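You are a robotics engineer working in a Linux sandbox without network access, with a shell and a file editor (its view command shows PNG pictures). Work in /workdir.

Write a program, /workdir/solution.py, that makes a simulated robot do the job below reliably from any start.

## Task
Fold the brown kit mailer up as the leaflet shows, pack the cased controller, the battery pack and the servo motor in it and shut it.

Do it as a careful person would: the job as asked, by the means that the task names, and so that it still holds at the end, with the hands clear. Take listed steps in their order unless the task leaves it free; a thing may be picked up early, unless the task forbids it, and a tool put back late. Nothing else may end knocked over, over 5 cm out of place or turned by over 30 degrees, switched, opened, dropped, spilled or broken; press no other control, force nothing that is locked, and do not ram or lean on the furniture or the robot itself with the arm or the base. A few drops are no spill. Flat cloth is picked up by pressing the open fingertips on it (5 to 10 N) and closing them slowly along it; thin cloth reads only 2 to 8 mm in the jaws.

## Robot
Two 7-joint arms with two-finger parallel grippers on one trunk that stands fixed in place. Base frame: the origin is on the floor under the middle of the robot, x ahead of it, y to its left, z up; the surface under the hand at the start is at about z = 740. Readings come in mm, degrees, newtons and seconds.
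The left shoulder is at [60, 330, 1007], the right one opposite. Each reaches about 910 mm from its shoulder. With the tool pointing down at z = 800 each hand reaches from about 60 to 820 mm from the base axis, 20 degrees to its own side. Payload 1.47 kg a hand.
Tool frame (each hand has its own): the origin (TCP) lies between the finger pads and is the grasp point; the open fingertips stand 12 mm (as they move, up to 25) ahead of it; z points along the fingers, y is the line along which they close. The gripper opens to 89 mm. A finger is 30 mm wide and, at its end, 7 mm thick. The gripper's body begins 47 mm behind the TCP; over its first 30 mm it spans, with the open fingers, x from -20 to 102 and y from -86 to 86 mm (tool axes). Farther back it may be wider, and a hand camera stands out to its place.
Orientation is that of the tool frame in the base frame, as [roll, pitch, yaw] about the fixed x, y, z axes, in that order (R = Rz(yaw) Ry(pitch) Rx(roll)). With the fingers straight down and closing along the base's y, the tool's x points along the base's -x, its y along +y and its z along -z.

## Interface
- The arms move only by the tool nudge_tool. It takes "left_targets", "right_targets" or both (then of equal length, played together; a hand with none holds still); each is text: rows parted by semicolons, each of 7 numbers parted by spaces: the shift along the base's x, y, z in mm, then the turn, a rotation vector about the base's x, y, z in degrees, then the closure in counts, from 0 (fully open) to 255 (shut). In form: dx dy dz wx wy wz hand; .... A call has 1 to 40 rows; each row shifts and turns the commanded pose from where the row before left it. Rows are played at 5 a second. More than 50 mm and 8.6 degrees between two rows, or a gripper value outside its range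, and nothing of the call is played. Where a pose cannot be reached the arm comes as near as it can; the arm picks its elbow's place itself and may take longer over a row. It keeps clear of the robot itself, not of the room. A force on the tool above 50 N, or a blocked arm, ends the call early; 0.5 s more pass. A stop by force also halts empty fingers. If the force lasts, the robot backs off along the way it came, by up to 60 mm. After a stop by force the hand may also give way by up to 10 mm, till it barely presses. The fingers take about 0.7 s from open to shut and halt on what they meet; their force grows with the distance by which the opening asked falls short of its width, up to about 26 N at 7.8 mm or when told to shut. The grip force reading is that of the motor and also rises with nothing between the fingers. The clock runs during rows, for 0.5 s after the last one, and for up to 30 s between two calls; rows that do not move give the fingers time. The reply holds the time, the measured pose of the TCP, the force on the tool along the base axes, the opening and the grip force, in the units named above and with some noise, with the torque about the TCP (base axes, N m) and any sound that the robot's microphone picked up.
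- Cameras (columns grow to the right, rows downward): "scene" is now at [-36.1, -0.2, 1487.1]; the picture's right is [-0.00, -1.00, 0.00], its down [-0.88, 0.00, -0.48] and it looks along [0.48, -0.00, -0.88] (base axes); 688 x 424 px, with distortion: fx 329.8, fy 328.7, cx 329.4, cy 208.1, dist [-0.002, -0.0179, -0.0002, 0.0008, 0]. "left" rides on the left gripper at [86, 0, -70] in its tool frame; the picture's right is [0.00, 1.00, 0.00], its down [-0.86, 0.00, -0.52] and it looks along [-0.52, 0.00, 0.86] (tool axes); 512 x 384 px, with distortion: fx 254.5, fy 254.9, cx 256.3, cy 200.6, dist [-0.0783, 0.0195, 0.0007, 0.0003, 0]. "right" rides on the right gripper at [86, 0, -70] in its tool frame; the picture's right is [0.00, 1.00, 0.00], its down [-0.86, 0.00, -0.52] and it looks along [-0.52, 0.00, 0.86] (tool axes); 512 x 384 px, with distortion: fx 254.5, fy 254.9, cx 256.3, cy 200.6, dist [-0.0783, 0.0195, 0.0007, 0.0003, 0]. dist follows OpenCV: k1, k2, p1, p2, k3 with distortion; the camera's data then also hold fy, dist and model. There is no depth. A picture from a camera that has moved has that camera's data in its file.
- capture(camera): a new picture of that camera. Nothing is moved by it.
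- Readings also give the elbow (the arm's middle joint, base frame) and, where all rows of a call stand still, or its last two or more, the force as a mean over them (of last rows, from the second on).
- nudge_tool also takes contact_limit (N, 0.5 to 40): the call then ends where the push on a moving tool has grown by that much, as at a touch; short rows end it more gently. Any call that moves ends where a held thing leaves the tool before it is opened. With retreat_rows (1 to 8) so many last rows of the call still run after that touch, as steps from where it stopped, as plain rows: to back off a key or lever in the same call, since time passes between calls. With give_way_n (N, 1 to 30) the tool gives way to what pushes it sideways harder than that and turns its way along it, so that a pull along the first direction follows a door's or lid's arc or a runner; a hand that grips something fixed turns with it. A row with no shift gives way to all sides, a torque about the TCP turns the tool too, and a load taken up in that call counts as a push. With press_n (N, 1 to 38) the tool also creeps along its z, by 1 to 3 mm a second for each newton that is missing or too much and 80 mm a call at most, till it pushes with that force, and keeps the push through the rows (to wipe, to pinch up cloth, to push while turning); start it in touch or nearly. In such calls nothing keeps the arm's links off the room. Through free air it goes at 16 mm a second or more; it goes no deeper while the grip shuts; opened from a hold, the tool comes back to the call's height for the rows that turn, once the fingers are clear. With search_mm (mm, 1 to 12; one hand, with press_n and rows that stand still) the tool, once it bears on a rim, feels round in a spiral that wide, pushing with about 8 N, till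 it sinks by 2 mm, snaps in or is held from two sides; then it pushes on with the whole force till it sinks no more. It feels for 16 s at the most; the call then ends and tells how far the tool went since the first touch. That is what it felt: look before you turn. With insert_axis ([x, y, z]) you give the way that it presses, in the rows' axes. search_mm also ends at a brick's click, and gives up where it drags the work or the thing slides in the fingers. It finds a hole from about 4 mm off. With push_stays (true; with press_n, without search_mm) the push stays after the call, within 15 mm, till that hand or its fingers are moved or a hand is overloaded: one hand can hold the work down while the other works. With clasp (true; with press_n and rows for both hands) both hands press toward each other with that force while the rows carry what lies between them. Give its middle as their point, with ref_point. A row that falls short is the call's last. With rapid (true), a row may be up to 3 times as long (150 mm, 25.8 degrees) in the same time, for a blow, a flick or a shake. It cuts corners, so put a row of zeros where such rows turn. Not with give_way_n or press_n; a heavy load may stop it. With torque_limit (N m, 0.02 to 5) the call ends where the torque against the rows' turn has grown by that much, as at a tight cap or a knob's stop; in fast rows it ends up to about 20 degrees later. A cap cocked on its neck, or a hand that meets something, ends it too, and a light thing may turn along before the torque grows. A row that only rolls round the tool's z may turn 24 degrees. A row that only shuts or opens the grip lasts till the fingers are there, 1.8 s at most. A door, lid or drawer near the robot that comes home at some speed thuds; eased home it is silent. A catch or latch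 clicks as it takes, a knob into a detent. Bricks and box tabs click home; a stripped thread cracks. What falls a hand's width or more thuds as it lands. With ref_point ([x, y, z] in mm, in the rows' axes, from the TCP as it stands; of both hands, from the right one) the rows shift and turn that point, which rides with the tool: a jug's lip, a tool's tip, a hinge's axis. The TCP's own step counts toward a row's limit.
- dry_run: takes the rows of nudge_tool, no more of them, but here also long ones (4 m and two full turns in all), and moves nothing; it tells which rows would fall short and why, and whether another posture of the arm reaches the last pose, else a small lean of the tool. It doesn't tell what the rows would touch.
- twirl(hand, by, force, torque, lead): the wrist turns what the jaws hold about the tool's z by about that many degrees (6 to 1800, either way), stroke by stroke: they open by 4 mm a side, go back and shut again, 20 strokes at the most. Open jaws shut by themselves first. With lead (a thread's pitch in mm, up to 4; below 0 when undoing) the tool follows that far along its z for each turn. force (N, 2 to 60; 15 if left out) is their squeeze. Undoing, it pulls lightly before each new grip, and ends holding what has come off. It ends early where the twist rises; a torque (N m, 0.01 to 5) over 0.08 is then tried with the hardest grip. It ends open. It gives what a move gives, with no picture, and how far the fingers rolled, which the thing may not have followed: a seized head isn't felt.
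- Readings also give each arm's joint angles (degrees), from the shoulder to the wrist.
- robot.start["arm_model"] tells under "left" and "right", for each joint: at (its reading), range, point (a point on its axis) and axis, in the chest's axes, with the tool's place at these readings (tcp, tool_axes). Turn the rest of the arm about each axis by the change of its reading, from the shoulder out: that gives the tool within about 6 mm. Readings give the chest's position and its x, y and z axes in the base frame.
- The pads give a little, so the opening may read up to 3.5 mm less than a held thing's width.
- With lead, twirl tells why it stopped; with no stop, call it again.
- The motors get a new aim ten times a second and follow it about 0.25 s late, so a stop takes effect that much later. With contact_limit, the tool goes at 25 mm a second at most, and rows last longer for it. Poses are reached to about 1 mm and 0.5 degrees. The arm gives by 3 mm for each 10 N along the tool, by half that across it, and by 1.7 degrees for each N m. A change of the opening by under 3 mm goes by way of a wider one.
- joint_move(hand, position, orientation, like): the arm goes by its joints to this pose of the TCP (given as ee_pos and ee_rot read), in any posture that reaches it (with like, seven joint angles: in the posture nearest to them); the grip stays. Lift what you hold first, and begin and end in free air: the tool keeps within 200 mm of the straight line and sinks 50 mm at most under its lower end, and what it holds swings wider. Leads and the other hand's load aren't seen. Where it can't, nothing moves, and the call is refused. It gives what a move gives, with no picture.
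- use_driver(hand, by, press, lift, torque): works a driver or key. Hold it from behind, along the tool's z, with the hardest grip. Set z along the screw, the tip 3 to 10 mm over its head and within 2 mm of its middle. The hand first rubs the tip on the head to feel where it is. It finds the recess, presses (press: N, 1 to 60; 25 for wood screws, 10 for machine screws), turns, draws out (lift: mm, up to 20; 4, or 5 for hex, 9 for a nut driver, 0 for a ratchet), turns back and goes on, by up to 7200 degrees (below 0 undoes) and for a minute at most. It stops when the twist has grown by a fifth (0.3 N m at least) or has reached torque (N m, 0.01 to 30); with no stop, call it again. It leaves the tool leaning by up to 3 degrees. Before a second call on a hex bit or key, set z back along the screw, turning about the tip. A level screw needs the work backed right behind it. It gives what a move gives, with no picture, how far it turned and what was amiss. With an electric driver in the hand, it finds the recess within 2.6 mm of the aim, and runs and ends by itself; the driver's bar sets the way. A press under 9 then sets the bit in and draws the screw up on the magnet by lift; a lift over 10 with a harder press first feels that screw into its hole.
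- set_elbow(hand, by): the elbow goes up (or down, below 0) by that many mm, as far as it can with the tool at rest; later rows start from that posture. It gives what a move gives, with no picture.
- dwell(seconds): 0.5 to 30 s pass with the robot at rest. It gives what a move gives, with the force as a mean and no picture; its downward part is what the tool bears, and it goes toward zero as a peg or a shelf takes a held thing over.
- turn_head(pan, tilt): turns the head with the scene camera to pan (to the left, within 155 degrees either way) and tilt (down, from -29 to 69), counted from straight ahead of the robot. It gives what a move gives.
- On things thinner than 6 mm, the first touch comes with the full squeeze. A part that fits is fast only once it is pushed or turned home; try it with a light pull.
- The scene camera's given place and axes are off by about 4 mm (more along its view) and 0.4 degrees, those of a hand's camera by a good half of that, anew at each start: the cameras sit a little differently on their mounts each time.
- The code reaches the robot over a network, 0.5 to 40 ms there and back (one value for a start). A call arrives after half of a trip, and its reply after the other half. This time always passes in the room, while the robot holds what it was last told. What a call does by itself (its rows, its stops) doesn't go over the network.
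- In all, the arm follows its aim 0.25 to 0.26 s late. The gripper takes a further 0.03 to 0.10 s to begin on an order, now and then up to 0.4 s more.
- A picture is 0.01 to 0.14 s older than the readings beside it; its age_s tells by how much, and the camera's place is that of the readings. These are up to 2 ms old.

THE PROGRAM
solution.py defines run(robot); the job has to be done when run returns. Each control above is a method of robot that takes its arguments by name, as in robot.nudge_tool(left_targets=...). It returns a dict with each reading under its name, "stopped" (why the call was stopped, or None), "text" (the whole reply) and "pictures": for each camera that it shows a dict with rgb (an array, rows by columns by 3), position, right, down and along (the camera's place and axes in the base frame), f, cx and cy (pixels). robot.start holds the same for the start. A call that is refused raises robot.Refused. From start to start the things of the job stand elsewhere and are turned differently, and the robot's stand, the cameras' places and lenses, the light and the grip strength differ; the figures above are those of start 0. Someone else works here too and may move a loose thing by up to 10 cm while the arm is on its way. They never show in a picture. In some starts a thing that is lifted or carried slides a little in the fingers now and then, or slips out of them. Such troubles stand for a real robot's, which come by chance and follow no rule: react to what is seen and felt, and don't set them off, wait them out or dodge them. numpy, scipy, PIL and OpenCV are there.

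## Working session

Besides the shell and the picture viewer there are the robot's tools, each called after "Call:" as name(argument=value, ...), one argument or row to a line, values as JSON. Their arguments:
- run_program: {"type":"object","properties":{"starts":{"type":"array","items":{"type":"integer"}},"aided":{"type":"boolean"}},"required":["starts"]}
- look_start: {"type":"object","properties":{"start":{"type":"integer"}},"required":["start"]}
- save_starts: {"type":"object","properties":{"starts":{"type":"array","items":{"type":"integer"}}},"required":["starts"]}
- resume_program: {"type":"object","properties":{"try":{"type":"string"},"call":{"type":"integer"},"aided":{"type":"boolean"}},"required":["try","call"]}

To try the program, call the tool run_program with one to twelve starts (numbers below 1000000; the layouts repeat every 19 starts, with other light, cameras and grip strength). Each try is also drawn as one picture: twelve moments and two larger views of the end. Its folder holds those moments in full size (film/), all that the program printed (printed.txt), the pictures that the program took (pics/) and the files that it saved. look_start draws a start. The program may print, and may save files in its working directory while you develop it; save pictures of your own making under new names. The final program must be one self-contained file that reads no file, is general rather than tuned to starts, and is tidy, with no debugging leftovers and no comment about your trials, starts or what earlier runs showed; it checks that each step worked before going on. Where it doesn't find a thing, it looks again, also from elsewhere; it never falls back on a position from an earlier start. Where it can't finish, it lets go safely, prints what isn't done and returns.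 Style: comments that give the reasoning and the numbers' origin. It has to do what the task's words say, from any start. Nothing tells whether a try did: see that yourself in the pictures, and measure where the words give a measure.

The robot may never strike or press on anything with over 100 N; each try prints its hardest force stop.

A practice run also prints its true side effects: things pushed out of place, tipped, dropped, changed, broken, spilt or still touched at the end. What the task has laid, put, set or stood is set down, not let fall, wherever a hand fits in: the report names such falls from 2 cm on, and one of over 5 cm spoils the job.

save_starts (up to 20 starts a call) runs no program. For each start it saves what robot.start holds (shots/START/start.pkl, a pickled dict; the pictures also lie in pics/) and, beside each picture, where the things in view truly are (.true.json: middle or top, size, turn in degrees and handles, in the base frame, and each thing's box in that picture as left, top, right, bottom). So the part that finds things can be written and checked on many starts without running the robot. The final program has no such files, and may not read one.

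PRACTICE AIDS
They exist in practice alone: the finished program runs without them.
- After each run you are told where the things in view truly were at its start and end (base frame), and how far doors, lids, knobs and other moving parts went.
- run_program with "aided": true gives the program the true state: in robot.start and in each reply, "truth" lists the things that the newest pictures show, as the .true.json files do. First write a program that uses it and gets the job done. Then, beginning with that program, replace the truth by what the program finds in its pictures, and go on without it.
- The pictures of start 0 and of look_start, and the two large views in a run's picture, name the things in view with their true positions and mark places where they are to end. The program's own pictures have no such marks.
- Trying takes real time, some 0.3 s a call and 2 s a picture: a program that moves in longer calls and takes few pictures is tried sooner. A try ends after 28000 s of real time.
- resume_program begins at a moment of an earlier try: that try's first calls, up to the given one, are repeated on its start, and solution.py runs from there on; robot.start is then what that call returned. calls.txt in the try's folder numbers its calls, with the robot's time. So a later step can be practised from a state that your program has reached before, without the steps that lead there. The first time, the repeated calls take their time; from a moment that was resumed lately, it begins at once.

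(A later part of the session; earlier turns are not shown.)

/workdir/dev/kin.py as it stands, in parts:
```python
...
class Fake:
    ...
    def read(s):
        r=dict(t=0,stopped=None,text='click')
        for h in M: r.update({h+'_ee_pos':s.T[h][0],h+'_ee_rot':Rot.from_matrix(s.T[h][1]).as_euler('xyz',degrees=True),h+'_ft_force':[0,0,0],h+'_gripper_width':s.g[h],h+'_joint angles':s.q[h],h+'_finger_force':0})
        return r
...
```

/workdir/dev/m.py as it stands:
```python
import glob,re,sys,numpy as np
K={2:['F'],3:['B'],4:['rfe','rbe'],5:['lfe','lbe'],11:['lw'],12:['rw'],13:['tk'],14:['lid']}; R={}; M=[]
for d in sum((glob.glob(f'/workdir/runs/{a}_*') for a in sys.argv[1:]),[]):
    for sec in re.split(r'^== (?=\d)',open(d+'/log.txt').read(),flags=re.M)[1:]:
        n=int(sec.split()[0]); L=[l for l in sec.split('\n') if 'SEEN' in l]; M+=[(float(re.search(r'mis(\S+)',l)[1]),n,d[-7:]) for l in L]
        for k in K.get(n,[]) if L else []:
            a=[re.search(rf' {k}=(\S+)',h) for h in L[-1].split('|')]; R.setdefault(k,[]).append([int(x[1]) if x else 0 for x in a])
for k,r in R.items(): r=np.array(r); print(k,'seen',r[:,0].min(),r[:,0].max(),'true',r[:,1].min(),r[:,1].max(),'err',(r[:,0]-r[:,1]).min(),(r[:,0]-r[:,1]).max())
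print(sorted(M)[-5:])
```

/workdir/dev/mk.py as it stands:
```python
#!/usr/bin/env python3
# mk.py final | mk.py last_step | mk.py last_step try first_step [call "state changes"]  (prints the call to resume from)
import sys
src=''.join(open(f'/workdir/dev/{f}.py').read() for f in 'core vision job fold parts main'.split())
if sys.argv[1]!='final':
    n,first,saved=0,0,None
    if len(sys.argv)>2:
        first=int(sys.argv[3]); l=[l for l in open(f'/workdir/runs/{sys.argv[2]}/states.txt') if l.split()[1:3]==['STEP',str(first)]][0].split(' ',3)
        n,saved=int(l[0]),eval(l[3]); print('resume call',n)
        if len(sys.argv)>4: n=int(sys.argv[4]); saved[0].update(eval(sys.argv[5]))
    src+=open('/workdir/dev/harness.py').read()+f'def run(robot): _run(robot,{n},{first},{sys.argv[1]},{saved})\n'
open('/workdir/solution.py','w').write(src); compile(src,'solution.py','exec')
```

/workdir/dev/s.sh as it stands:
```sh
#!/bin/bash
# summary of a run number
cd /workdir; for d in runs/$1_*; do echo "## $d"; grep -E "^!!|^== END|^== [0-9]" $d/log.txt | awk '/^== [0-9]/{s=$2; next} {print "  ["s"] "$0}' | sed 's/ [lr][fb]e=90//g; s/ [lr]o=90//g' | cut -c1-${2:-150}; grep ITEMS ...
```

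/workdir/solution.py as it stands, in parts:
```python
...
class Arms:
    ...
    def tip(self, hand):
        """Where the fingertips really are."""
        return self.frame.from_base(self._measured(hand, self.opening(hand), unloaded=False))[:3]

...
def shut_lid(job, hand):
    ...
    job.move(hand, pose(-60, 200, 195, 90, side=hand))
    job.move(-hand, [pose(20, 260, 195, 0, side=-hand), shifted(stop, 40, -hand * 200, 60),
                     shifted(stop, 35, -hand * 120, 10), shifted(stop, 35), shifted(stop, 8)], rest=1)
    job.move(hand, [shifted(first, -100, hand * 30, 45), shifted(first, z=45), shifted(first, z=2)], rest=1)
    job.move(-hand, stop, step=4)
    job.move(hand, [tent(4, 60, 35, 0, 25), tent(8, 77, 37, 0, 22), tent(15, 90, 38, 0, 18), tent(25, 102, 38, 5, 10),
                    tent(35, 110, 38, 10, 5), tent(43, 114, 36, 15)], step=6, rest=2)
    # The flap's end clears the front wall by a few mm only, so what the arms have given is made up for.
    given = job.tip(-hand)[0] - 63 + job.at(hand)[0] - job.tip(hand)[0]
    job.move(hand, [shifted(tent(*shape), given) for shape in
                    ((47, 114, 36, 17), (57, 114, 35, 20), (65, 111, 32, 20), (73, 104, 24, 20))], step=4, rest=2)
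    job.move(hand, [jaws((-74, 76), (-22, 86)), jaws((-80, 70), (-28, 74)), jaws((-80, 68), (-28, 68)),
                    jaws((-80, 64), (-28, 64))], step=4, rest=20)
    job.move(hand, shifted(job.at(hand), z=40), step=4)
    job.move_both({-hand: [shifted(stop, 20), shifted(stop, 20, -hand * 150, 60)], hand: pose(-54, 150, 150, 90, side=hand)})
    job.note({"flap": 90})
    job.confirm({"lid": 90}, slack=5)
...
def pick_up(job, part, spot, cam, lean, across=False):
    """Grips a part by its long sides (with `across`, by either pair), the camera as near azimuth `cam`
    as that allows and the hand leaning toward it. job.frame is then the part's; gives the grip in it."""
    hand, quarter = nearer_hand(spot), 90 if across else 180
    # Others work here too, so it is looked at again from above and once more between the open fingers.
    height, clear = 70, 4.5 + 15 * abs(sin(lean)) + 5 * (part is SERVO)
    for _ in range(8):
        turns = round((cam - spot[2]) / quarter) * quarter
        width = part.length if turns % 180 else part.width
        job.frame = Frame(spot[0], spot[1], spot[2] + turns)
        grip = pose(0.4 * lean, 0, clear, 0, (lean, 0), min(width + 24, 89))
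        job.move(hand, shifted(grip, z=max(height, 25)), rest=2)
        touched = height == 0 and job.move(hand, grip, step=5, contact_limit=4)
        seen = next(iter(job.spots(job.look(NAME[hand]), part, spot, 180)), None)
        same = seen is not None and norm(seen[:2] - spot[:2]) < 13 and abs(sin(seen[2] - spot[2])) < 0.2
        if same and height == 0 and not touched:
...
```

```bash
cd /workdir; mkdir -p dev/bak062; cp dev/{core,vision,job,fold,parts,main}.py dev/bak062/; dev/s.sh 062 130; python3 dev/m.py 062 | tail -15
```

```text
## runs/062_start20
  [14] == END F=89 B=91 lid=91 tk=88 lt=81 li=98 rt=80 ri=99 lw=89 rw=89 box(423 -1 741 y0 t0)
ITEMS b(-5 -61 12) y-1 t0 g(1 61 11) y-2 t0 y(-2 -2 13) y-2 t0
## runs/062_start21
  [14] == END F=89 B=91 lid=91 tk=88 lt=84 li=95 rt=83 ri=96 lw=89 rw=89 box(425 2 741 y0 t0)
ITEMS b(-1 -62 12) y0 t0 g(1 60 11) y179 t0 y(-2 -3 13) y-1 t0
## runs/062_start22
  [14] == END F=89 B=91 lid=91 tk=89 lt=82 li=98 rt=82 ri=97 lw=89 rw=90 box(422 -1 741 y-1 t0)
ITEMS b(-0 -56 12) y178 t0 g(2 59 11) y179 t0 y(0 0 13) y-1 t0
## runs/062_start23
  [14] == END F=89 B=91 lid=91 tk=88 lt=82 li=97 rt=81 ri=98 lw=89 rw=89 box(427 1 741 y-1 t0)
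ITEMS b(-3 -57 12) y179 t0 g(0 56 11) y178 t0 y(0 -2 13) y178 t0
## runs/062_start24
  [14] == END F=89 B=91 lid=91 tk=88 lt=84 li=95 rt=82 ri=97 lw=89 rw=89 box(428 0 741 y-1 t0)
ITEMS b(-5 -62 12) y0 t0 g(-2 57 11) y178 t0 y(0 -4 13) y178 t0
## runs/062_start25
  [4] !! TROUBLE the right front ear crease has sprung back to -6 degrees
  [10] !! TROUBLE stopped in row 10 (left hand): the held thing left the tool; the commanded pose is now the measured one
  [14] == END F=89 B=91 lid=91 tk=88 lt=83 li=96 rt=82 ri=98 lw=89 rw=89 box(427 -3 741 y-1 t0)
ITEMS b(1 -59 12) y0 t0 g(-0 60 11) y179 t0 y(-1 -1 13) y-2 t0
## runs/062_start26
  [8] !! TROUBLE stopped in row 2 (right hand): the held thing left the tool; the commanded pose is now the measured one
  [9] !! TROUBLE stopped in row 2 (left hand): the held thing left the tool; the commanded pose is now the measured one
  [14] == END F=89 B=91 lid=91 tk=88 lt=82 li=97 rt=82 ri=98 lw=89 rw=89 box(426 -2 741 y-1 t0)
ITEMS b(-1 -58 12) y179 t0 g(-1 56 11) y178 t0 y(-1 -3 13) y178 t0
## runs/062_start27
  [14] == END F=89 B=91 lid=91 tk=88 lt=81 li=98 rt=81 ri=98 lw=89 rw=91 box(424 1 741 y0 t0)
ITEMS b(1 -60 12) y-180 t0 g(4 58 11) y179 t0 y(1 -3 13) y180 t0
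## runs/062_start31
  [14] == END F=89 B=91 lid=91 tk=88 lt=84 li=96 rt=82 ri=98 lw=89 rw=89 box(425 -1 741 y-1 t0)
ITEMS b(1 -59 12) y-180 t0 g(4 60 11) y179 t0 y(2 -1 13) y-2 t0
## runs/062_start32
  [14] == END F=89 B=91 lid=91 tk=88 lt=82 li=97 rt=82 ri=97 lw=89 rw=89 box(426 0 741 y-1 t0)
ITEMS b(0 -59 12) y-180 t0 g(3 54 11) y179 t0 y(2 -4 13) y0 t0
## runs/062_start33
  [14] == END F=89 B=91 lid=91 tk=88 lt=82 li=97 rt=81 ri=99 lw=89 rw=89 box(432 0 741 y-2 t0)
ITEMS b(-4 -61 12) y179 t0 g(-0 60 11) y-1 t0 y(0 -3 13) y-3 t0
## runs/062_start35
  [14] == END F=89 B=91 lid=91 tk=88 lt=81 li=98 rt=80 ri=99 lw=89 rw=90 box(421 -4 741 y0 t0)
ITEMS b(2 -57 12) y1 t0 g(0 56 11) y1 t0 y(1 -2 13) y-1 t0
F seen 85 87 true 85 86 err 0 1
B seen 81 83 true 80 82 err 0 2
rfe seen 81 86 true 80 85 err 0 5
rbe seen 78 83 true 78 83 err -1 1
lfe seen 81 86 true 82 84 err -2 3
lbe seen 79 83 true 78 81 err 0 4
lw seen 88 91 true 88 91 err -1 0
rw seen 87 91 true 88 91 err -2 0
tk seen 36 42 true 38 42 err -2 1
lid seen 90 90 true 91 91 err -1 -1
[(0.015, 13, 'start25'), (0.016, 13, 'start31'), (0.016, 13, 'start32'), (0.017, 13, 'start35'), (0.018, 13, 'start33')]
```

View /workdir/runs/062_start25/film.png

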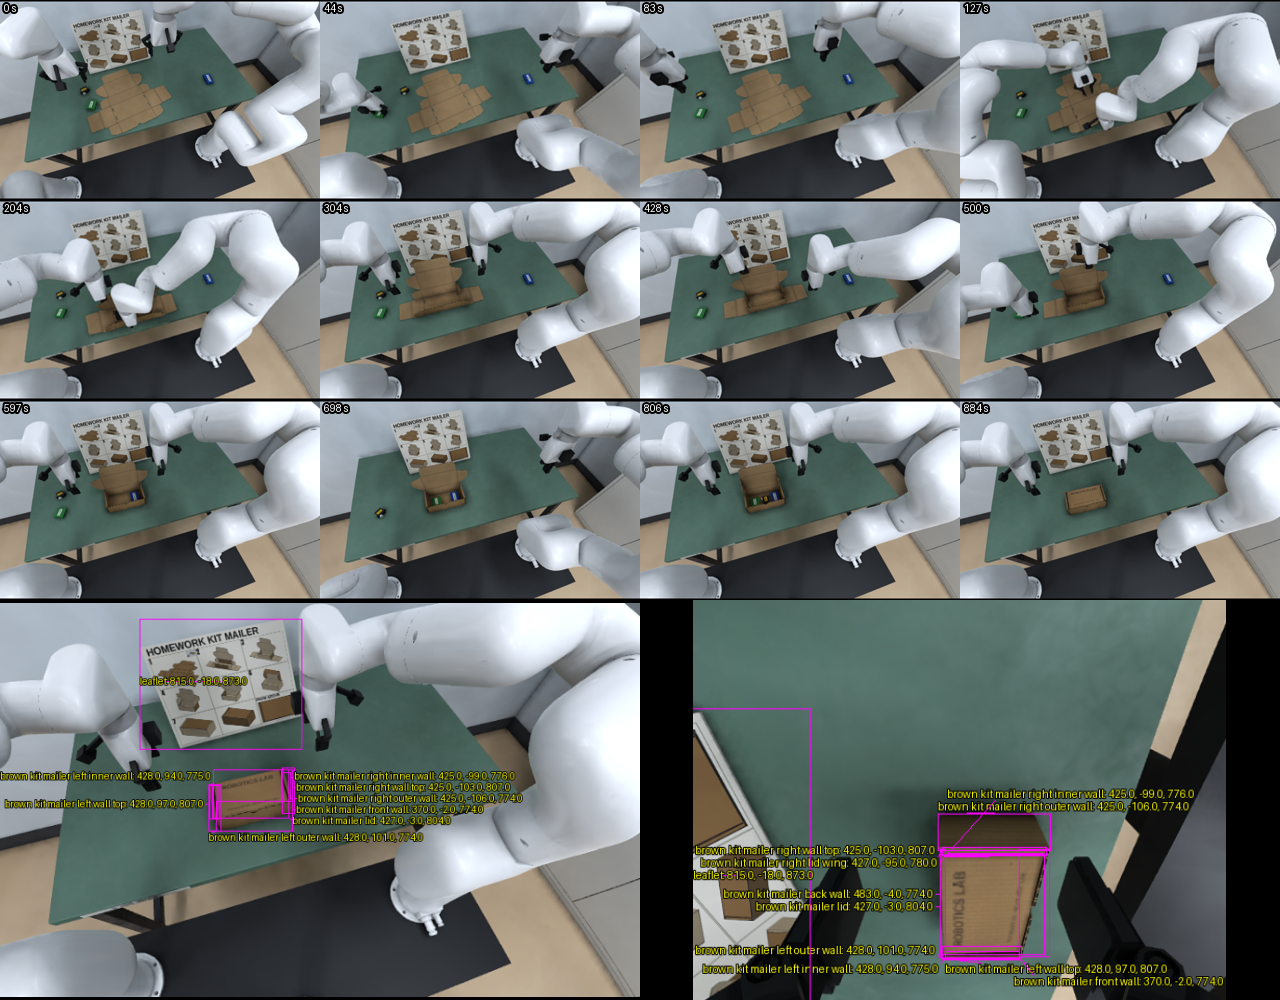

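```bash
cd /workdir; sed -n '/^== 4/,/^== 5/p' runs/062_start25/log.txt | cut -c1-190; echo; sed -n '/^== 4/,/^== 5/p' runs/062_start26/log.txt | cut -c1-190; grep -h -A1 "fold_ears" runs/062_*/log.txt | grep -E "fold_ears [lr]\(-8[0-9] " | cut -c1-100
```

```text
== 4 fold in the right ears call 113
114 t260 bring l(-59 70 28) F  
115 t261 bring l(-58 70 28) F(0.7 0.1 2.4) w2.8 F=90 B=79 box(343 -22 742 y0 t0) 
116 t264 bring l(-60 70 28) F w2.8 B=77 box(437 -2 742 y0 t0) 
117 t267 fold_ears r(61 -179 21) F  
118 t275 fold_ears r(-0 -66 16) F rbe=129 box(437 24 742 y0 t0) 
119 t279 fold_ears r(-85 -185 21) F rbe=72 box(437 23 742 y0 t0) 
120 t286 fold_ears r(-21 -66 22) F B=76 
121 t291 fold_ears r(-29 -200 121) F  
122 t294 let_go l(-58 89 117) F F=86 box(437 23 741 y0 t0) 
129 SEEN F=86 B=76 lfe=-7 rfe=-6 rbe=72 box(436.6 23.4 y-0.2 t0) mis0.000 | TRUE F=86 B=76 lfe=-7 rfe=-7 rbe=72 box(437 23 741 y0 t0)
!! TROUBLE the right front ear crease has sprung back to -6 degrees
130 t306 let_go l(23 172 287) F  
131 t309 let_go r(25 -218 286) F  
138 SEEN F=86 B=76 lfe=-7 rfe=-6 rbe=72 box(436.6 23.7 y-0.2 t0) mis0.000 | TRUE F=86 B=76 lfe=-7 rfe=-7 rbe=72 box(437 23 741 y0 t0)
139 t322 bring l(-56 71 28) F  
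140 t324 bring l(-56 71 27) F(-0.4 -0.3 1.5) w2.9 F=90 box(437 23 742 y0 t0) 
141 t325 bring l(-58 69 27) F w2.9 B=74 box(439 -3 742 y0 t0) 
142 t327 fold_ears r(58 -180 20) F  
143 t335 fold_ears r(-1 -65 16) F rbe=144 box(439 -2 742 y0 t0) 
144 t339 fold_ears r(-85 -186 21) F box(439 -3 742 y0 t0) 
145 t347 fold_ears r(-20 -66 22) F rfe=151 rbe=83 
146 t351 fold_ears r(-30 -201 120) F rfe=84 
147 t353 let_go l(-57 88 116) F F=86 box(439 -3 741 y0 t0) 
154 SEEN F=87 B=73 lfe=-7 rfe=86 rbe=83 box(438.6 -1.9 y-0.2 t0) mis0.000 | TRUE F=86 B=73 lfe=-7 rfe=84 rbe=83 box(439 -3 741 y0 t0)
== 5 fold in the left ears call 154

== 4 fold in the right ears call 118
119 t259 bring l(-58 70 27) F  
120 t261 bring l(-58 70 27) F w2.7 F=90 B=79 box(344 17 742 y0 t0) 
121 t263 bring l(-56 69 28) F w2.7 B=78 box(440 -1 743 y0 t1) 
122 t266 fold_ears r(61 -180 22) F box(440 -2 743 y0 t1) 
123 t273 fold_ears r(-1 -67 17) F rbe=143 rw=-0 box(440 -1 743 y0 t1) 
124 t277 fold_ears r(-84 -186 23) F B=75 rbe=80 
125 t285 fold_ears r(-19 -66 22) F rfe=149 
126 t289 fold_ears r(-31 -200 120) F rfe=84 
127 t291 let_go l(-58 89 117) F(0.9 -0.6 0.9) F=86 box(440 -1 741 y0 t0) 
134 SEEN F=87 B=75 lfe=-8 rfe=85 rbe=81 box(440.1 -0.8 y-0.0 t0) mis0.000 | TRUE F=86 B=75 lfe=-8 rfe=84 rbe=80 box(440 -1 741 y0 t0)
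== 5 fold in the left ears call 134
126 t285 fold_ears r(-83 -185 23) F B=75 rbe=81 box(438 1 742 y0 t0) 
142 t329 fold_ears l(-83 184 22) F B=74 lbe=79 
110 t261 fold_ears r(-84 -185 21) F(-0.7 0.4 1.3) B=74 rbe=80 box(440 -2 742 y0 t0) 
126 t304 fold_ears l(-82 185 21) F B=75 lbe=78 box(439 -2 742 y0 t0) 
119 t277 fold_ears r(-83 -184 21) F B=76 rbe=80 
135 t322 fold_ears l(-84 184 23) F B=73 box(439 -1 742 y0 t0) 
135 t299 fold_ears r(-83 -184 21) F B=76 rbe=78 box(440 2 744 y0 t2) 
151 t342 fold_ears l(-85 185 22) F B=75 lbe=80 box(439 -1 742 y0 t0) 
119 t278 fold_ears r(-85 -185 23) F(-1.2 0.5 -0.4) rbe=79 box(441 1 742 y0 t0) 
135 t321 fold_ears l(-83 185 22) F B=75 lbe=78 box(440 -2 742 y0 t0) 
119 t279 fold_ears r(-85 -185 21) F rbe=72 box(437 23 742 y0 t0) 
144 t339 fold_ears r(-85 -186 21) F box(439 -3 742 y0 t0) 
160 t383 fold_ears l(-85 186 22) F B=75 box(440 0 742 y0 t0) 
124 t277 fold_ears r(-84 -186 23) F B=75 rbe=80 
140 t320 fold_ears l(-83 185 21) F(-0.9 -0.4 0.9) B=75 lbe=80 
120 t281 fold_ears r(-84 -185 22) F B=74 rbe=79 box(440 2 742 y0 t0) 
136 t325 fold_ears l(-84 186 23) F B=74 lbe=80 box(439 -1 742 y0 t0) 
119 t279 fold_ears r(-84 -185 21) F B=76 rbe=79 box(439 2 742 y0 t0) 
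135 t323 fold_ears l(-84 184 22) F B=74 box(439 0 742 y0 t0) 
117 t275 fold_ears r(-84 -184 22) F rbe=80 
133 t319 fold_ears l(-84 185 22) F B=74 box(439 0 742 y0 t1) 
119 t274 fold_ears r(-85 -184 22) F B=75 rbe=80 
135 t317 fold_ears l(-85 185 23) F box(443 2 742 y0 t0) 
134 t299 fold_ears r(-84 -186 22) F B=75 rbe=82 box(437 0 743 y0 t1) 
150 t342 fold_ears l(-84 186 22) F lbe=81 box(438 0 742 y0 t0) 
```

```bash
cd /workdir; sed -n '/^== 13/,$p' runs/062_start22/log.txt | cut -c1-150; for d in runs/062_* runs/058_*; do sed -n '/^== 14/,$p' $d/log.txt | grep shut_lid | sed -n '4,5p' | sed 's/^[0-9]* t[0-9]* shut_lid//; s/box([0-9 -]*741/(/; s/[lr]w=[0-9]*//g' | tr '\n' '|' | cut -c1-170; echo; done
```

```text
== 13 fold the tuck flap call 293
294 t685 bring l(-58 59 28) F  
295 t687 bring l(-58 59 27) F w2.8 box(437 -3 742 y0 t0) 
296 t688 bring l(-57 61 27) F w2.8 box(438 0 742 y0 t0) 
297 t692 fold_flap r(55 -63 212) F  
298 t698 fold_flap r(18 -61 180) F(-1.3 0.4 1.2) lid=2 tk=81 box(440 -1 742 y0 t0) 
299 t701 fold_flap r(32 -191 204) F lid=-1 box(438 0 742 y0 t1) 
300 t703 let_go l(-57 79 118) F tk=39 box(438 0 741 y0 t0) 
307 SEEN F=91 B=90 tk=38 lfe=83 rfe=82 lbe=83 rbe=82 lw=87 rw=90 box(437.6 0.5 y-0.1 t0) mis0.015 | TRUE F=91 B=91 tk=39 lfe=90 rfe=90 lbe=90 rbe=90 l
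== 14 shut the lid call 307
308 t716 shut_lid l(-61 201 194) F  
309 t724 shut_lid r(69 -0 54) F  
310 t727 shut_lid l(59 1 202) F lid=1 tk=44 
311 t728 shut_lid r(63 1 54) F tk=42 box(436 0 741 y-1 t0) 
312 t733 shut_lid l(-18 -1 121) F(-3.2 -0.9 3.7) lid=46 tk=109 lw=88 box(437 -1 741 y0 t0) 
313 t737 shut_lid l(-28 -1 84) F(0.8 -0.0 3.6) w43.9 lid=66 tk=113 box(436 -1 741 y0 t0) 
314 t744 shut_lid l(-56 -1 65) F(0.4 -0.9 2.3) F=89 lid=91 tk=89 box(422 -1 741 y-1 t0) 
315 t746 shut_lid l(-56 -0 105) F  
316 t749 shut_lid r(83 -149 115) F l(-55 149 150) F  
323 SEEN F=91 B=90 lid=90 tk=90 lfe=83 rfe=82 lbe=83 rbe=82 lw=87 rw=90 box(421.0 -0.3 y-0.7 t0) mis0.000 | TRUE F=89 B=91 lid=91 tk=89 lfe=90 rfe=90 
ITEMS b(-0 -56 12) y178 t0 g(2 59 11) y179 t0 y(0 0 13) y-1 t0
== END F=89 B=91 lid=91 tk=89 lfe=90 rfe=90 lbe=90 rbe=90 lo=90 lt=82 li=98 ro=90 rt=82 ri=97 lw=89 rw=90 box(422 -1 741 y-1 t0)
 r(62 -0 53) F ( y-1 t0) | l(-16 -1 120) F(-2.9 -0.7 3.8) lid=40 tk=114 ( y-1 t0) |

 r(63 0 54) F tk=42 ( y0 t0) | l(-15 -1 120) F(-3.4 -0.9 3.8) lid=43 tk=114 ( y0 t0) |

 r(63 1 54) F tk=42 ( y-1 t0) | l(-18 -1 121) F(-3.2 -0.9 3.7) lid=46 tk=109  ( y0 t0) |

 r(60 0 55) F ( y-1 t0) | l(-14 -1 120) F(-3.0 0.2 4.0) lid=40 tk=118 ( y0 t0) |

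 r(64 0 54) F(1.6 -0.4 0.4)  | l(-13 -1 121) F(0.2 -1.3 3.4) w41.3 lid=38 tk=115  |

 r(62 0 55) F ( y-1 t0) | l(-14 1 120) F(-0.7 -0.2 2.7) w42.3 lid=37 tk=116  ( y0 t0) |

 r(63 -1 54) F(2.4 -0.9 1.1) ( y-1 t0) | l(-17 -1 120) F(-2.9 -0.3 3.7) lid=43 tk=112 ( y-1 t0) |

 r(63 -0 54) F ( y0 t0) | l(-15 -2 119) F(-1.8 -0.1 3.6) w41.3 lid=40 tk=115 ( y0 t0) |

 r(63 1 54) F(1.5 -0.3 0.4) ( y0 t0) | l(-15 -0 120) F(-4.2 0.1 4.4) lid=46 tk=116 ( y0 t0) |

 r(62 0 54) F tk=41 ( y-1 t0) | l(-13 -0 121) F(-0.6 -0.1 2.5) w41.5 lid=37 tk=117 ( y-1 t0) |

 r(62 -1 55) F(1.9 0.2 0.9)  | l(-14 -1 119) F(-0.6 -0.4 3.4) lid=39 tk=120  |

 r(62 -1 54) F ( y-1 t0) | l(-16 -2 118) F(-2.8 0.3 3.3) lid=43 tk=115 ( y0 t0) |

 r(62 -0 53) F ( y-1 t0)| l(-15 -1 119) F(-2.6 -0.6 3.4) lid=41 tk=116  ( y0 t0)|

 r(63 -1 54) F(0.8 -0.8 -0.8) tk=42 ( y-1 t0)| l(-13 -2 120) F(0.3 -0.1 2.4) w42.0 lid=37 tk=117  ( y-1 t0)|


 r(63 0 55) F tk=42 ( y0 t0)| l(-15 -1 121) F(-2.9 -0.4 3.5) lid=43 tk=114 ( y0 t0)|

 r(62 1 53) F ( y0 t0)| l(-16 -1 120) F(-4.0 0.8 4.1) w40.7 lid=46 tk=115  ( y0 t0)|


 r(62 -1 55) F(1.2 -0.6 -0.4) ( y-1 t0)| l(-16 -0 118) F(-2.6 -0.1 3.4) lid=42 tk=114  ( y-1 t0)|

 r(63 1 55) F tk=42 ( y0 t0)| l(-15 -2 119) F(-3.2 -0.2 3.9) w40.7 lid=45 tk=116  ( y0 t0)|

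 r(62 0 55) F ( y0 t0)| l(-17 -1 119) F(-3.6 -1.0 4.3) w40.8 lid=46 tk=113 ( y0 t0)|

 r(63 -1 54) F(0.9 1.1 -0.1) ( y0 t0)| l(-13 -0 120) F(-1.3 0.7 3.5) w41.0 lid=39 tk=116 ( y0 t0)|

 r(63 0 54) F ( y0 t0)| l(-15 -2 119) F(-1.3 -0.7 3.1) w40.8 lid=40 tk=114 ( y0 t0)|
```

```bash
cd /workdir; dev/mk.py 99 062_start22 14; sed -i 's/given = job.tip(-hand)\[0\] - 63/given = job.tip(-hand)[0] - 69/; s/for _ in range(8):\n        try/XX/' solution.py; python3 - <<'E'
s=open('/workdir/solution.py').read().replace("for _ in range(8):\n        try","for _ in range(2):\n        try"); open('/workdir/solution.py','w').write(s)
E
grep -n "given =" solution.py
```

```text
resume call 307
876:    given = job.tip(-hand)[0] - 69 + job.at(hand)[0] - job.tip(hand)[0]
```

Call:
resume_program(
  try="062_start22",
  call=307,
  aided=true,
)

```text
start 22: the program ran to its end; ended at 759 s after 19 calls; force stops 0; side effects: none; picture: runs/063_start22/film.png
truly, at the start (base frame, mm): brown kit mailer middle [382.0, -105.0, 741.0], turned -62.0 degrees; cased controller middle [378.0, -387.0, 749.0], turned 69.0 degrees; brown kit mailer inside top [386.0, -103.0, 743.0], turned -62.0 degrees; battery pack middle [405.0, 164.0, 748.0], turned -37.0 degrees; servo motor middle [304.0, 238.0, 750.0], turned 60.0 degrees; brown kit mailer right wall top middle [462.0, -257.0, 741.0], turned to 0.0 degrees (shut 90.0, open 0.0); brown kit mailer right outer wall middle [445.0, -225.0, 741.0], turned to -0.0 degrees (shut 90.0, open 0.0); brown kit mailer right inner wall middle [479.0, -288.0, 741.0], turned to 0.0 degrees (shut 90.0, open 0.0); brown kit mailer right front ear middle [363.0, -256.0, 741.0], turned to -0.0 degrees (shut 90.0, open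 0.0); brown kit mailer right back ear middle [518.0, -175.0, 741.0], turned to 0.0 degrees (shut 90.0, open 0.0); brown kit mailer left lid wing middle [484.0, 80.0, 741.0], turned to 0.0 degrees (shut 90.0, open 0.0); brown kit mailer left back ear middle [402.0, 47.0, 741.0], turned to 0.0 degrees (shut 90.0, open 0.0); brown kit mailer front wall middle [304.0, -146.0, 741.0], turned to 0.0 degrees (shut 90.0, open 0.0); brown kit mailer back wall middle [461.0, -63.0, 741.0], turned to -0.0 degrees (shut 90.0, open 0.0); brown kit mailer left wall top middle [302.0, 47.0, 741.0], turned to 0.0 degrees (shut 90.0, open 0.0); brown kit mailer left inner wall middle [286.0, 78.0, 741.0], turned to 0.0 degrees (shut 90.0, open 0.0)
truly, at the end (base frame, mm): brown kit mailer right wall top middle [426.0, -101.0, 807.0], turned to 82.3 degrees (shut 90.0, open 0.0); brown kit mailer left wall top middle [428.0, 99.0, 807.0], turned to 81.7 degrees (shut 90.0, open 0.0); brown kit mailer right outer wall middle [426.0, -104.0, 774.0], turned to 89.6 degrees (shut 90.0, open 0.0); brown kit mailer right lid wing middle [428.0, -93.0, 780.0], turned to 90.4 degrees (shut 90.0, open 0.0); brown kit mailer left outer wall middle [428.0, 103.0, 774.0], turned to 89.6 degrees (shut 90.0, open 0.0); brown kit mailer left lid wing middle [429.0, 92.0, 780.0], turned to 89.1 degrees (shut 90.0, open 0.0); brown kit mailer right inner wall middle [426.0, -97.0, 775.0], turned to 97.0 degrees (shut 90.0, open 0.0); brown kit mailer left inner wall middle [428.0, 96.0, 776.0], turned to 97.6 degrees (shut 90.0, open 0.0); brown kit mailer lid middle [428.0, -1.0, 804.0], turned to 91.2 degrees (shut 90.0, open 0.0); brown kit mailer back wall middle [483.0, -1.0, 774.0], turned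 to 91.2 degrees (shut 90.0, open 0.0); brown kit mailer front wall middle [370.0, 0.0, 774.0], turned to 89.2 degrees (shut 90.0, open 0.0); leaflet middle [775.0, -58.0, 873.0], turned -87.0 degrees
truly, parts that move: brown kit mailer right wall top turns from 90 (shut) to 0 (open) degrees: 0 at the start, -0.4 to 94.2 on the way, 82.3 at the end; brown kit mailer right outer wall turns from 90 (shut) to 0 (open) degrees: -0 at the start, -0 to 90.4 on the way, 89.6 at the end; brown kit mailer right inner wall turns from 90 (shut) to 0 (open) degrees: 0 at the start, 0 to 107.3 on the way, 97 at the end; brown kit mailer right front ear turns from 90 (shut) to 0 (open) degrees: -0 at the start, -23.1 to 148.5 on the way, 89.5 at the end; brown kit mailer right back ear turns from 90 (shut) to 0 (open) degrees: 0 at the start, -9.7 to 142.3 on the way, 89.5 at the end; brown kit mailer left lid wing turns from 90 (shut) to 0 (open) degrees: 0 at the start, 0 to 157.3 on the way, 89.1 at the end; brown kit mailer left back ear turns from 90 (shut) to 0 (open) degrees: 0 at the start, -1.3 to 139.6 on the way, 89.5 at the end; brown kit mailer front wall turns from 90 (shut) to 0 (open) degrees: 0 at the start, -0.3 to 146.6 on the way, 89.2 at the end
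```

```bash
cd /workdir; grep -E "shut_lid|SEEN|!!" runs/063_start22/log.txt | tail -6 | cut -c1-130; dev/mk.py 99 062_start22 14; python3 - <<'E'
s=open('/workdir/solution.py').read().replace("for _ in range(8):\n        try","for _ in range(2):\n        try").replace("given = job.tip(-hand)[0] - 63","given = job.tip(-hand)[0] - OFF.pop()")+"OFF=[63,63,88]\n"; open('/workdir/solution.py','w').write(s)
E
```

```text
315 t733 shut_lid l(-18 -1 121) F(-2.8 -0.0 3.6) lid=43 tk=108 lw=88 box(436 -1 741 y0 t0) 
316 t737 shut_lid l(-34 0 83) F(1.0 -0.7 2.8) lid=70 tk=105 box(436 0 741 y0 t0)  row 14 (left hand): the held thing left the tool
317 t743 shut_lid l(-55 -1 65) F(0.3 -0.4 3.6) F=89 lid=91 tk=88 box(427 -1 741 y-1 t0) 
318 t746 shut_lid l(-54 -1 104) F  
319 t748 shut_lid r(82 -149 114) F l(-54 151 151) F  
326 SEEN F=91 B=90 lid=90 tk=90 lfe=83 rfe=82 lbe=83 rbe=82 lw=87 rw=90 box(426.2 -0.3 y-0.5 t0) mis0.000 | TRUE F=89 B=91 lid=91 
resume call 307
```

Call:
resume_program(
  try="062_start22",
  call=307,
  aided=true,
)

```text
start 22: the program ran to its end; ended at 825 s after 46 calls; force stops 0; side effects: none; picture: runs/064_start22/film.png
truly, at the start (base frame, mm): brown kit mailer middle [382.0, -105.0, 741.0], turned -62.0 degrees; cased controller middle [378.0, -387.0, 749.0], turned 69.0 degrees; brown kit mailer inside top [386.0, -103.0, 743.0], turned -62.0 degrees; battery pack middle [405.0, 164.0, 748.0], turned -37.0 degrees; servo motor middle [304.0, 238.0, 750.0], turned 60.0 degrees; brown kit mailer right wall top middle [462.0, -257.0, 741.0], turned to 0.0 degrees (shut 90.0, open 0.0); brown kit mailer right outer wall middle [445.0, -225.0, 741.0], turned to -0.0 degrees (shut 90.0, open 0.0); brown kit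 mailer right inner wall middle [479.0, -288.0, 741.0], turned to 0.0 degrees (shut 90.0, open 0.0); brown kit mailer right front ear middle [363.0, -256.0, 741.0], turned to -0.0 degrees (shut 90.0, open 0.0); brown kit mailer right back ear middle [518.0, -175.0, 741.0], turned to 0.0 degrees (shut 90.0, open 0.0); brown kit mailer left lid wing middle [484.0, 80.0, 741.0], turned to 0.0 degrees (shut 90.0, open 0.0); brown kit mailer left back ear middle [402.0, 47.0, 741.0], turned to 0.0 degrees (shut 90.0, open 0.0); brown kit mailer front wall middle [304.0, -146.0, 741.0], turned to 0.0 degrees (shut 90.0, open 0.0); brown kit mailer back wall middle [461.0, -63.0, 741.0], turned to -0.0 degrees (shut 90.0, open 0.0); brown kit mailer left wall top middle [302.0, 47.0, 741.0], turned to 0.0 degrees (shut 90.0, open 0.0); brown kit mailer left inner wall middle [286.0, 78.0, 741.0], turned to 0.0 degrees (shut 90.0, open 0.0)
truly, at the end (base frame, mm): brown kit mailer left lid wing middle [428.0, 97.0, 819.0], turned to 88.8 degrees (shut 90.0, open 0.0); brown kit mailer right lid wing middle [423.0, -88.0, 819.0], turned to 90.4 degrees (shut 90.0, open 0.0); brown kit mailer left wall top middle [432.0, 104.0, 807.0], turned to 81.7 degrees (shut 90.0, open 0.0); brown kit mailer right wall top middle [426.0, -96.0, 807.0], turned to 82.3 degrees (shut 90.0, open 0.0); brown kit mailer tuck flap middle [366.0, 6.0, 863.0], turned to 47.5 degrees (shut 90.0, open 0.0); brown kit mailer lid middle [440.0, 4.0, 838.0], turned to 53.6 degrees (shut 90.0, open 0.0); brown kit mailer left outer wall middle [432.0, 107.0, 774.0], turned to 89.6 degrees (shut 90.0, open 0.0); brown kit mailer right outer wall middle [426.0, -99.0, 774.0], turned to 89.6 degrees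 (shut 90.0, open 0.0); brown kit mailer right inner wall middle [426.0, -92.0, 775.0], turned to 97.0 degrees (shut 90.0, open 0.0); brown kit mailer back wall middle [485.0, 2.0, 774.0], turned to 91.2 degrees (shut 90.0, open 0.0); brown kit mailer front wall middle [373.0, 6.0, 774.0], turned to 91.2 degrees (shut 90.0, open 0.0); leaflet middle [775.0, -58.0, 873.0], turned -87.0 degrees
truly, parts that move: brown kit mailer right wall top turns from 90 (shut) to 0 (open) degrees: 0 at the start, 0 to 82.3 on the way, 82.3 at the end; brown kit mailer right outer wall turns from 90 (shut) to 0 (open) degrees: -0 at the start, -0 to 89.6 on the way, 89.6 at the end; brown kit mailer right inner wall turns from 90 (shut) to 0 (open) degrees: 0 at the start, 0 to 97 on the way, 97 at the end; brown kit mailer right front ear turns from 90 (shut) to 0 (open) degrees: -0 at the start, -0 to -0 on the way, -0 at the end; brown kit mailer right back ear turns from 90 (shut) to 0 (open) degrees: 0 at the start, 0 to 0 on the way, 0 at the end; brown kit mailer left lid wing turns from 90 (shut) to 0 (open) degrees: 0 at the start, 0 to 89 on the way, 88.8 at the end; brown kit mailer left back ear turns from 90 (shut) to 0 (open) degrees: 0 at the start, 0 to 0 on the way, 0 at the end; brown kit mailer front wall turns from 90 (shut) to 0 (open) degrees: 0 at the start, 0 to 91.2 on the way, 91.2 at the end
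```

```bash
cd /workdir; cat runs/064_start22/log.txt | sed 's/ [lr][fb]e=[0-9]*//g' | cut -c1-190
```

```text
== 14 shut the lid call 310
311 t716 shut_lid l(-62 201 196) F F=91 B=91 tk=39 lo=90 lt=82 li=98 ro=90 rt=82 ri=97 lw=86 rw=90 box(438 0 741 y0 t0) 
312 t724 shut_lid r(69 -2 54) F  
313 t727 shut_lid l(59 1 203) F tk=43 
314 t728 shut_lid r(63 0 53) F(1.2 -0.6 0.5) box(436 0 741 y-1 t0) 
315 t733 shut_lid l(-18 -1 121) F(-2.9 -0.5 4.1) lid=45 tk=110 lw=88 box(436 -1 741 y0 t0) 
316 t737 shut_lid l(-53 -1 82) F(0.5 0.3 1.9) w40.5 lid=74 tk=62 box(435 0 741 y0 t0) 
317 t743 shut_lid l(-51 -0 70) F(2.3 2.0 8.8) w53.9 lid=86 tk=47 
318 t746 shut_lid l(-55 1 105) F lid=64 box(434 0 741 y0 t0) 
319 t749 shut_lid r(84 -151 112) F l(-54 152 151) F lid=52 box(432 2 741 y-1 t0) 
326 SEEN F=91 B=92 lid=35 tk=88 lw=88 rw=90 box(432.7 2.7 y-1.0 t-1) mis0.001 | TRUE F=91 B=91 lid=52 tk=47 lo=90 lt=82 li=98 ro=90 rt=82 ri=97 lw=89 rw=90 box(432 2 741 y-1 t0)
!! TROUBLE the lid crease has sprung back to 35 degrees
327 t762 let_go l(22 195 287) F  
328 t764 let_go r(28 -198 287) F  
335 SEEN F=91 B=92 lid=50 tk=46 lw=86 rw=90 box(433.6 2.8 y-1.1 t-1) mis0.000 | TRUE F=91 B=91 lid=52 tk=47 lo=90 lt=82 li=98 ro=90 rt=82 ri=97 lw=89 rw=90 box(432 2 741 y-1 t0)
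336 t777 shut_lid l(-60 200 194) F  
337 t785 shut_lid r(68 -3 55) F  
338 t788 shut_lid l(60 -2 202) F(0.1 -1.4 -0.8)  
339 t789 shut_lid r(63 1 54) F  
340 t794 shut_lid l(-14 2 119) F lid=63 
341 t797 shut_lid l(-31 0 83) F(0.6 -0.4 1.5) lid=85 
342 t804 shut_lid l(-50 -1 69) F(2.3 2.0 8.6) w54.0  
343 t806 shut_lid l(-54 -2 104) F lid=64 
344 t809 shut_lid r(80 -147 114) F l(-54 150 151) F lid=54 
351 SEEN F=91 B=91 lid=35 tk=92 lw=88 rw=91 box(430.3 4.3 y-1.6 t-1) mis0.002 | TRUE F=91 B=91 lid=54 tk=48 lo=90 lt=82 li=98 ro=90 rt=82 ri=97 lw=89 rw=90 box(432 2 741 y-1 t0)
!! TROUBLE the lid crease has sprung back to 35 degrees
352 t822 let_go l(19 194 286) F  
353 t825 let_go r(28 -196 289) F  
!! GAVE UP shut the lid
```

```bash
cd /workdir; ls runs | tail -4; cat dev/parts.py; awk 'length>120{print FILENAME": "FNR": "length}' dev/{core,vision,job,fold,parts,main}.py; python3 -m pyflakes --version 2>&1 | head -1
```

```text
062_start33
062_start35
063_start22
064_start22


# ---------------------------------------------------------------- the parts

# Where each part goes (Y in the mailer): side by side, with a finger's thickness between them and
# all within 86 mm of the middle, since the lid's wings come down just outside that.
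SLOT = {CONTROLLER: -54, BATTERY: 53, SERVO: -2}


def nearer_hand(spot):
    return LEFT if spot[1] > 0 else RIGHT


def from_shoulder(spot):
    """Distance and bearing of a spot from the shoulder on its side."""
    x, y = spot[:2] - SHOULDER[nearer_hand(spot)]
    return np.hypot(x, y), np.degrees(np.arctan2(y, x))


def pick_up(job, part, spot, cam, lean, across=False):
    """Grips a part by its long sides (with `across`, by either pair), the camera as near azimuth `cam`
    as that allows and the hand leaning toward it. job.frame is then the part's; gives the grip in it."""
    hand, quarter = nearer_hand(spot), 90 if across else 180
    # Others work here too, so it is looked at again from above and once more between the open fingers.
    height, clear = 70, 4.5 + 15 * abs(sin(lean)) + 5 * (part is SERVO)
    for _ in range(8):
        turns = round((cam - spot[2]) / quarter) * quarter
        width = part.length if turns % 180 else part.width
        job.frame = Frame(spot[0], spot[1], spot[2] + turns)
        grip = pose(0.4 * lean, 0, clear, 0, (lean, 0), min(width + 24, 89))
        job.move(hand, shifted(grip, z=max(height, 25)), rest=2)
        touched = height == 0 and job.move(hand, grip, step=5, contact_limit=4)
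        seen = next(iter(job.spots(job.look(NAME[hand]), part, spot, 180)), None)
        same = seen is not None and norm(seen[:2] - spot[:2]) < 13 and abs(sin(seen[2] - spot[2])) < 0.2
        if same and height == 0 and not touched:
            # The fingers meet it slowly; 8 mm short of its width they have their full force.
            job.move(hand, [shifted(grip, gap=width + more) for more in (12, 6, 2, -2, -6, -12)], rest=2)
            if not width - 8 < job.opening(hand) < width + 2:
                break
            job.loaded = hand
            return job.at(hand)
        if height == 0:
            job.move(hand, shifted(job.at(hand), z=70))
            clear += 1.5 * same  # it may lie on card
        elif seen is None:
            break
        height = 0 if height and norm(seen[:2] - spot[:2]) < 25 else 70
        spot = spot if seen is None else seen
    raise Trouble(f"the fingers have missed the {part.name}")


def set_down(job, hand, p, release=12):
    """Lowers the load toward p till it touches, which is early if it has slid in the fingers.
    The hand recoils from a touch, so it bears down lightly once more before it opens by `release` mm."""
    down = (p - job.at(hand))[:3]
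    job.move(hand, p, step=2, contact_limit=3, carrying=True)
    job.press(hand, 1.5, down, rest=5)
    job.move(hand, shifted(job.at(hand), gap=min(job.opening(hand) + release, 89)), rest=3)
    job.loaded = None


def set_aside(job, part, swept=()):
    """Moves a part to the side if it lies where the hands work or the card (`swept`) will pass,
    or too far off for the upright grip that packing needs."""
    def room(spot):
        margins = [abs(spot[1]) - 330, job.inside_table(spot) - 45, 600 - from_shoulder(spot)[0]]
        margins += [-cv2.pointPolygonTest(shape, (spot[0], spot[1]), True) - 48 for shape in swept]
        return min(margins + [norm(spot[:2] - other[:2]) - 80 for other in others])

    spot = job.find(part)
    others = [other for kind in PARTS if kind is not part
              for other in job.spots(job.views["scene"], kind)]
    if room(spot) > 0:
        return spot
    hand, (distance, bearing) = nearer_hand(spot), from_shoulder(spot)
    places = [vec(x, hand * y) for x in range(340, 621, 20) for y in range(360, 581, 20)]
    place = min(places, key=lambda p: (-min(room(p), 30), norm(p - spot[:2])))
    # Upright, a hand reaches 700 mm from its shoulder; leaning back, farther.
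    grip = pick_up(job, part, spot, bearing, -np.clip((distance - 620) / 6, 0, 28), across=distance > 620)
    job.move(hand, shifted(grip, z=28), step=14, carrying=True)
    job.frame = Frame(*place, job.frame.yaw)
    job.move(hand, [shifted(grip, z=28), shifted(grip, z=12)], rest=1, carrying=True)
    set_down(job, hand, shifted(grip, z=-3))
    job.move(hand, shifted(job.at(hand), z=100))
    job.overview()
    return job.find(part)


def clear_the_way(job):
    here = vec(job.state["x"], job.state["y"], job.state["yaw"])
    swept = [cv2.convexHull(np.float32(solid[:, :2])) for place in np.linspace(here, (*near_place(job), 0), 6)
             for solid in corners(dict(zip(PLACE, place)))]
    job.overview()
    for part in 2 * PARTS:
        set_aside(job, part, swept)
    job.inspect()


def drag(job, hand, top, way):
    """Slides a part that lies too near a wall to be gripped, by pressing the shut fingertips on its `top`."""
    up, beside = 90 * vec(0, sin(top[5]), cos(top[5])), pose(-20, hand * 240, 150, top[3])
    job.note({})
    job.reach(hand, [beside, shifted(top, *up), shifted(top, *up / 3)])
    job.press(hand, 4, -up, rest=20)
    job.press(hand, 4, path=shifted(job.at(hand), *way), step=3, rest=2)
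    job.move(hand, [shifted(job.at(hand), *up), beside])
    job.inspect()


def carry_in(job, part):
    spot = job.find(part)
    hand, (x, y) = nearer_hand(spot), job.from_mailer(spot)
    if abs(y) < HALF_Y:
        raise Trouble(f"the {part.name} lies where no hand gets at it")
    if abs(y) < 240:
        drag(job, hand, pose(x, abs(y), part.height, 90, (0, 12), 0, hand), (0, hand * 270 - y))
    # In the mailer the camera points to the robot and the hand leans 10 degrees that way, clear of the
    # lid. Beside a wall it also leans inward, since its knuckles are wider than the fingers.
    grip = pick_up(job, part, set_aside(job, part), -45 * hand, 10)
    job.move(hand, shifted(grip, z=28), step=14, carrying=True)
    job.note({})
    lean = 0 if part is SERVO else -16 * np.sign(SLOT[part])
    down = pose(-6, hand * SLOT[part], CARD + grip[2] + part.width / 2 * abs(sin(lean)), -180,
                (-10, hand * lean), grip[6], hand)
    up = vec(0, sin(lean), cos(lean))
    # It is carried low, and turned where the camera swings clear of the wing.
    turning = [pose(-20, 280, grip[2] + 28, cam, (10 * cos(cam), 10 * sin(cam)), grip[6], hand)
               for cam in np.linspace(hand * job.at(hand)[3], -160, 6)]
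    over = [pose(-20, y, z, -175, (-10, 0), grip[6], hand) for y, z in ((190, grip[2] + 28), (140, 100))]
    job.move(hand, turning + over + [shifted(down, *(85 * up)), shifted(down, *(22 * up))], step=34, rest=1, carrying=True)
    set_down(job, hand, shifted(down, *(-2 * up)), 6 if lean else 3.5)
    job.move(hand, shifted(job.at(hand), *(90 * up)), step=12)
    job.move(hand, pose(-30, 250, 130, -160, side=hand))
    job.inspect()


def place_in_mailer(job, part):
    """Where the last inspection shows a part between the walls, or None. Of the hands' cameras,
    the one on the far side has the freer view."""
    raised, middle = part._replace(height=CARD + part.height), (job.state["x"], job.state["y"])
    finds = [(side, *job.from_mailer(spot)) for side, camera in {**NAME, 0: "scene"}.items()
             for spot in job.spots(job.views[camera], raised, middle, 150)]
    finds = [(not side, side * y, x, y) for side, x, y in finds if abs(x) < HALF_X and abs(y) < HALF_Y]
    return vec(*min(finds)[2:]) if finds else None


def pack(job, part):
    """Puts a part in its slot. One that has slipped from the fingers or been pushed aside is slid there."""
    if place_in_mailer(job, part) is None:
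        carry_in(job, part)
    for packed in 2 * PARTS[:PARTS.index(part) + 1]:
        place = place_in_mailer(job, packed)
        if place is None:
            raise Trouble(f"the {packed.name} is not in the mailer")
        (x, y), way = place, (0, SLOT[packed]) - place
        if abs(way).max() > 11:
            top = pose(np.clip(x, -20, 0), y, CARD + packed.height, 180, (-10, np.clip(-y / 3, -16, 16)))
            drag(job, nearer_hand(place), top, way)
dev/vision.py: 130: 139
dev/job.py: 111: 121
dev/fold.py: 229: 124
dev/fold.py: 256: 122
dev/fold.py: 324: 125
dev/parts.py: 130: 123
python3.13: No module named pyflakes
```

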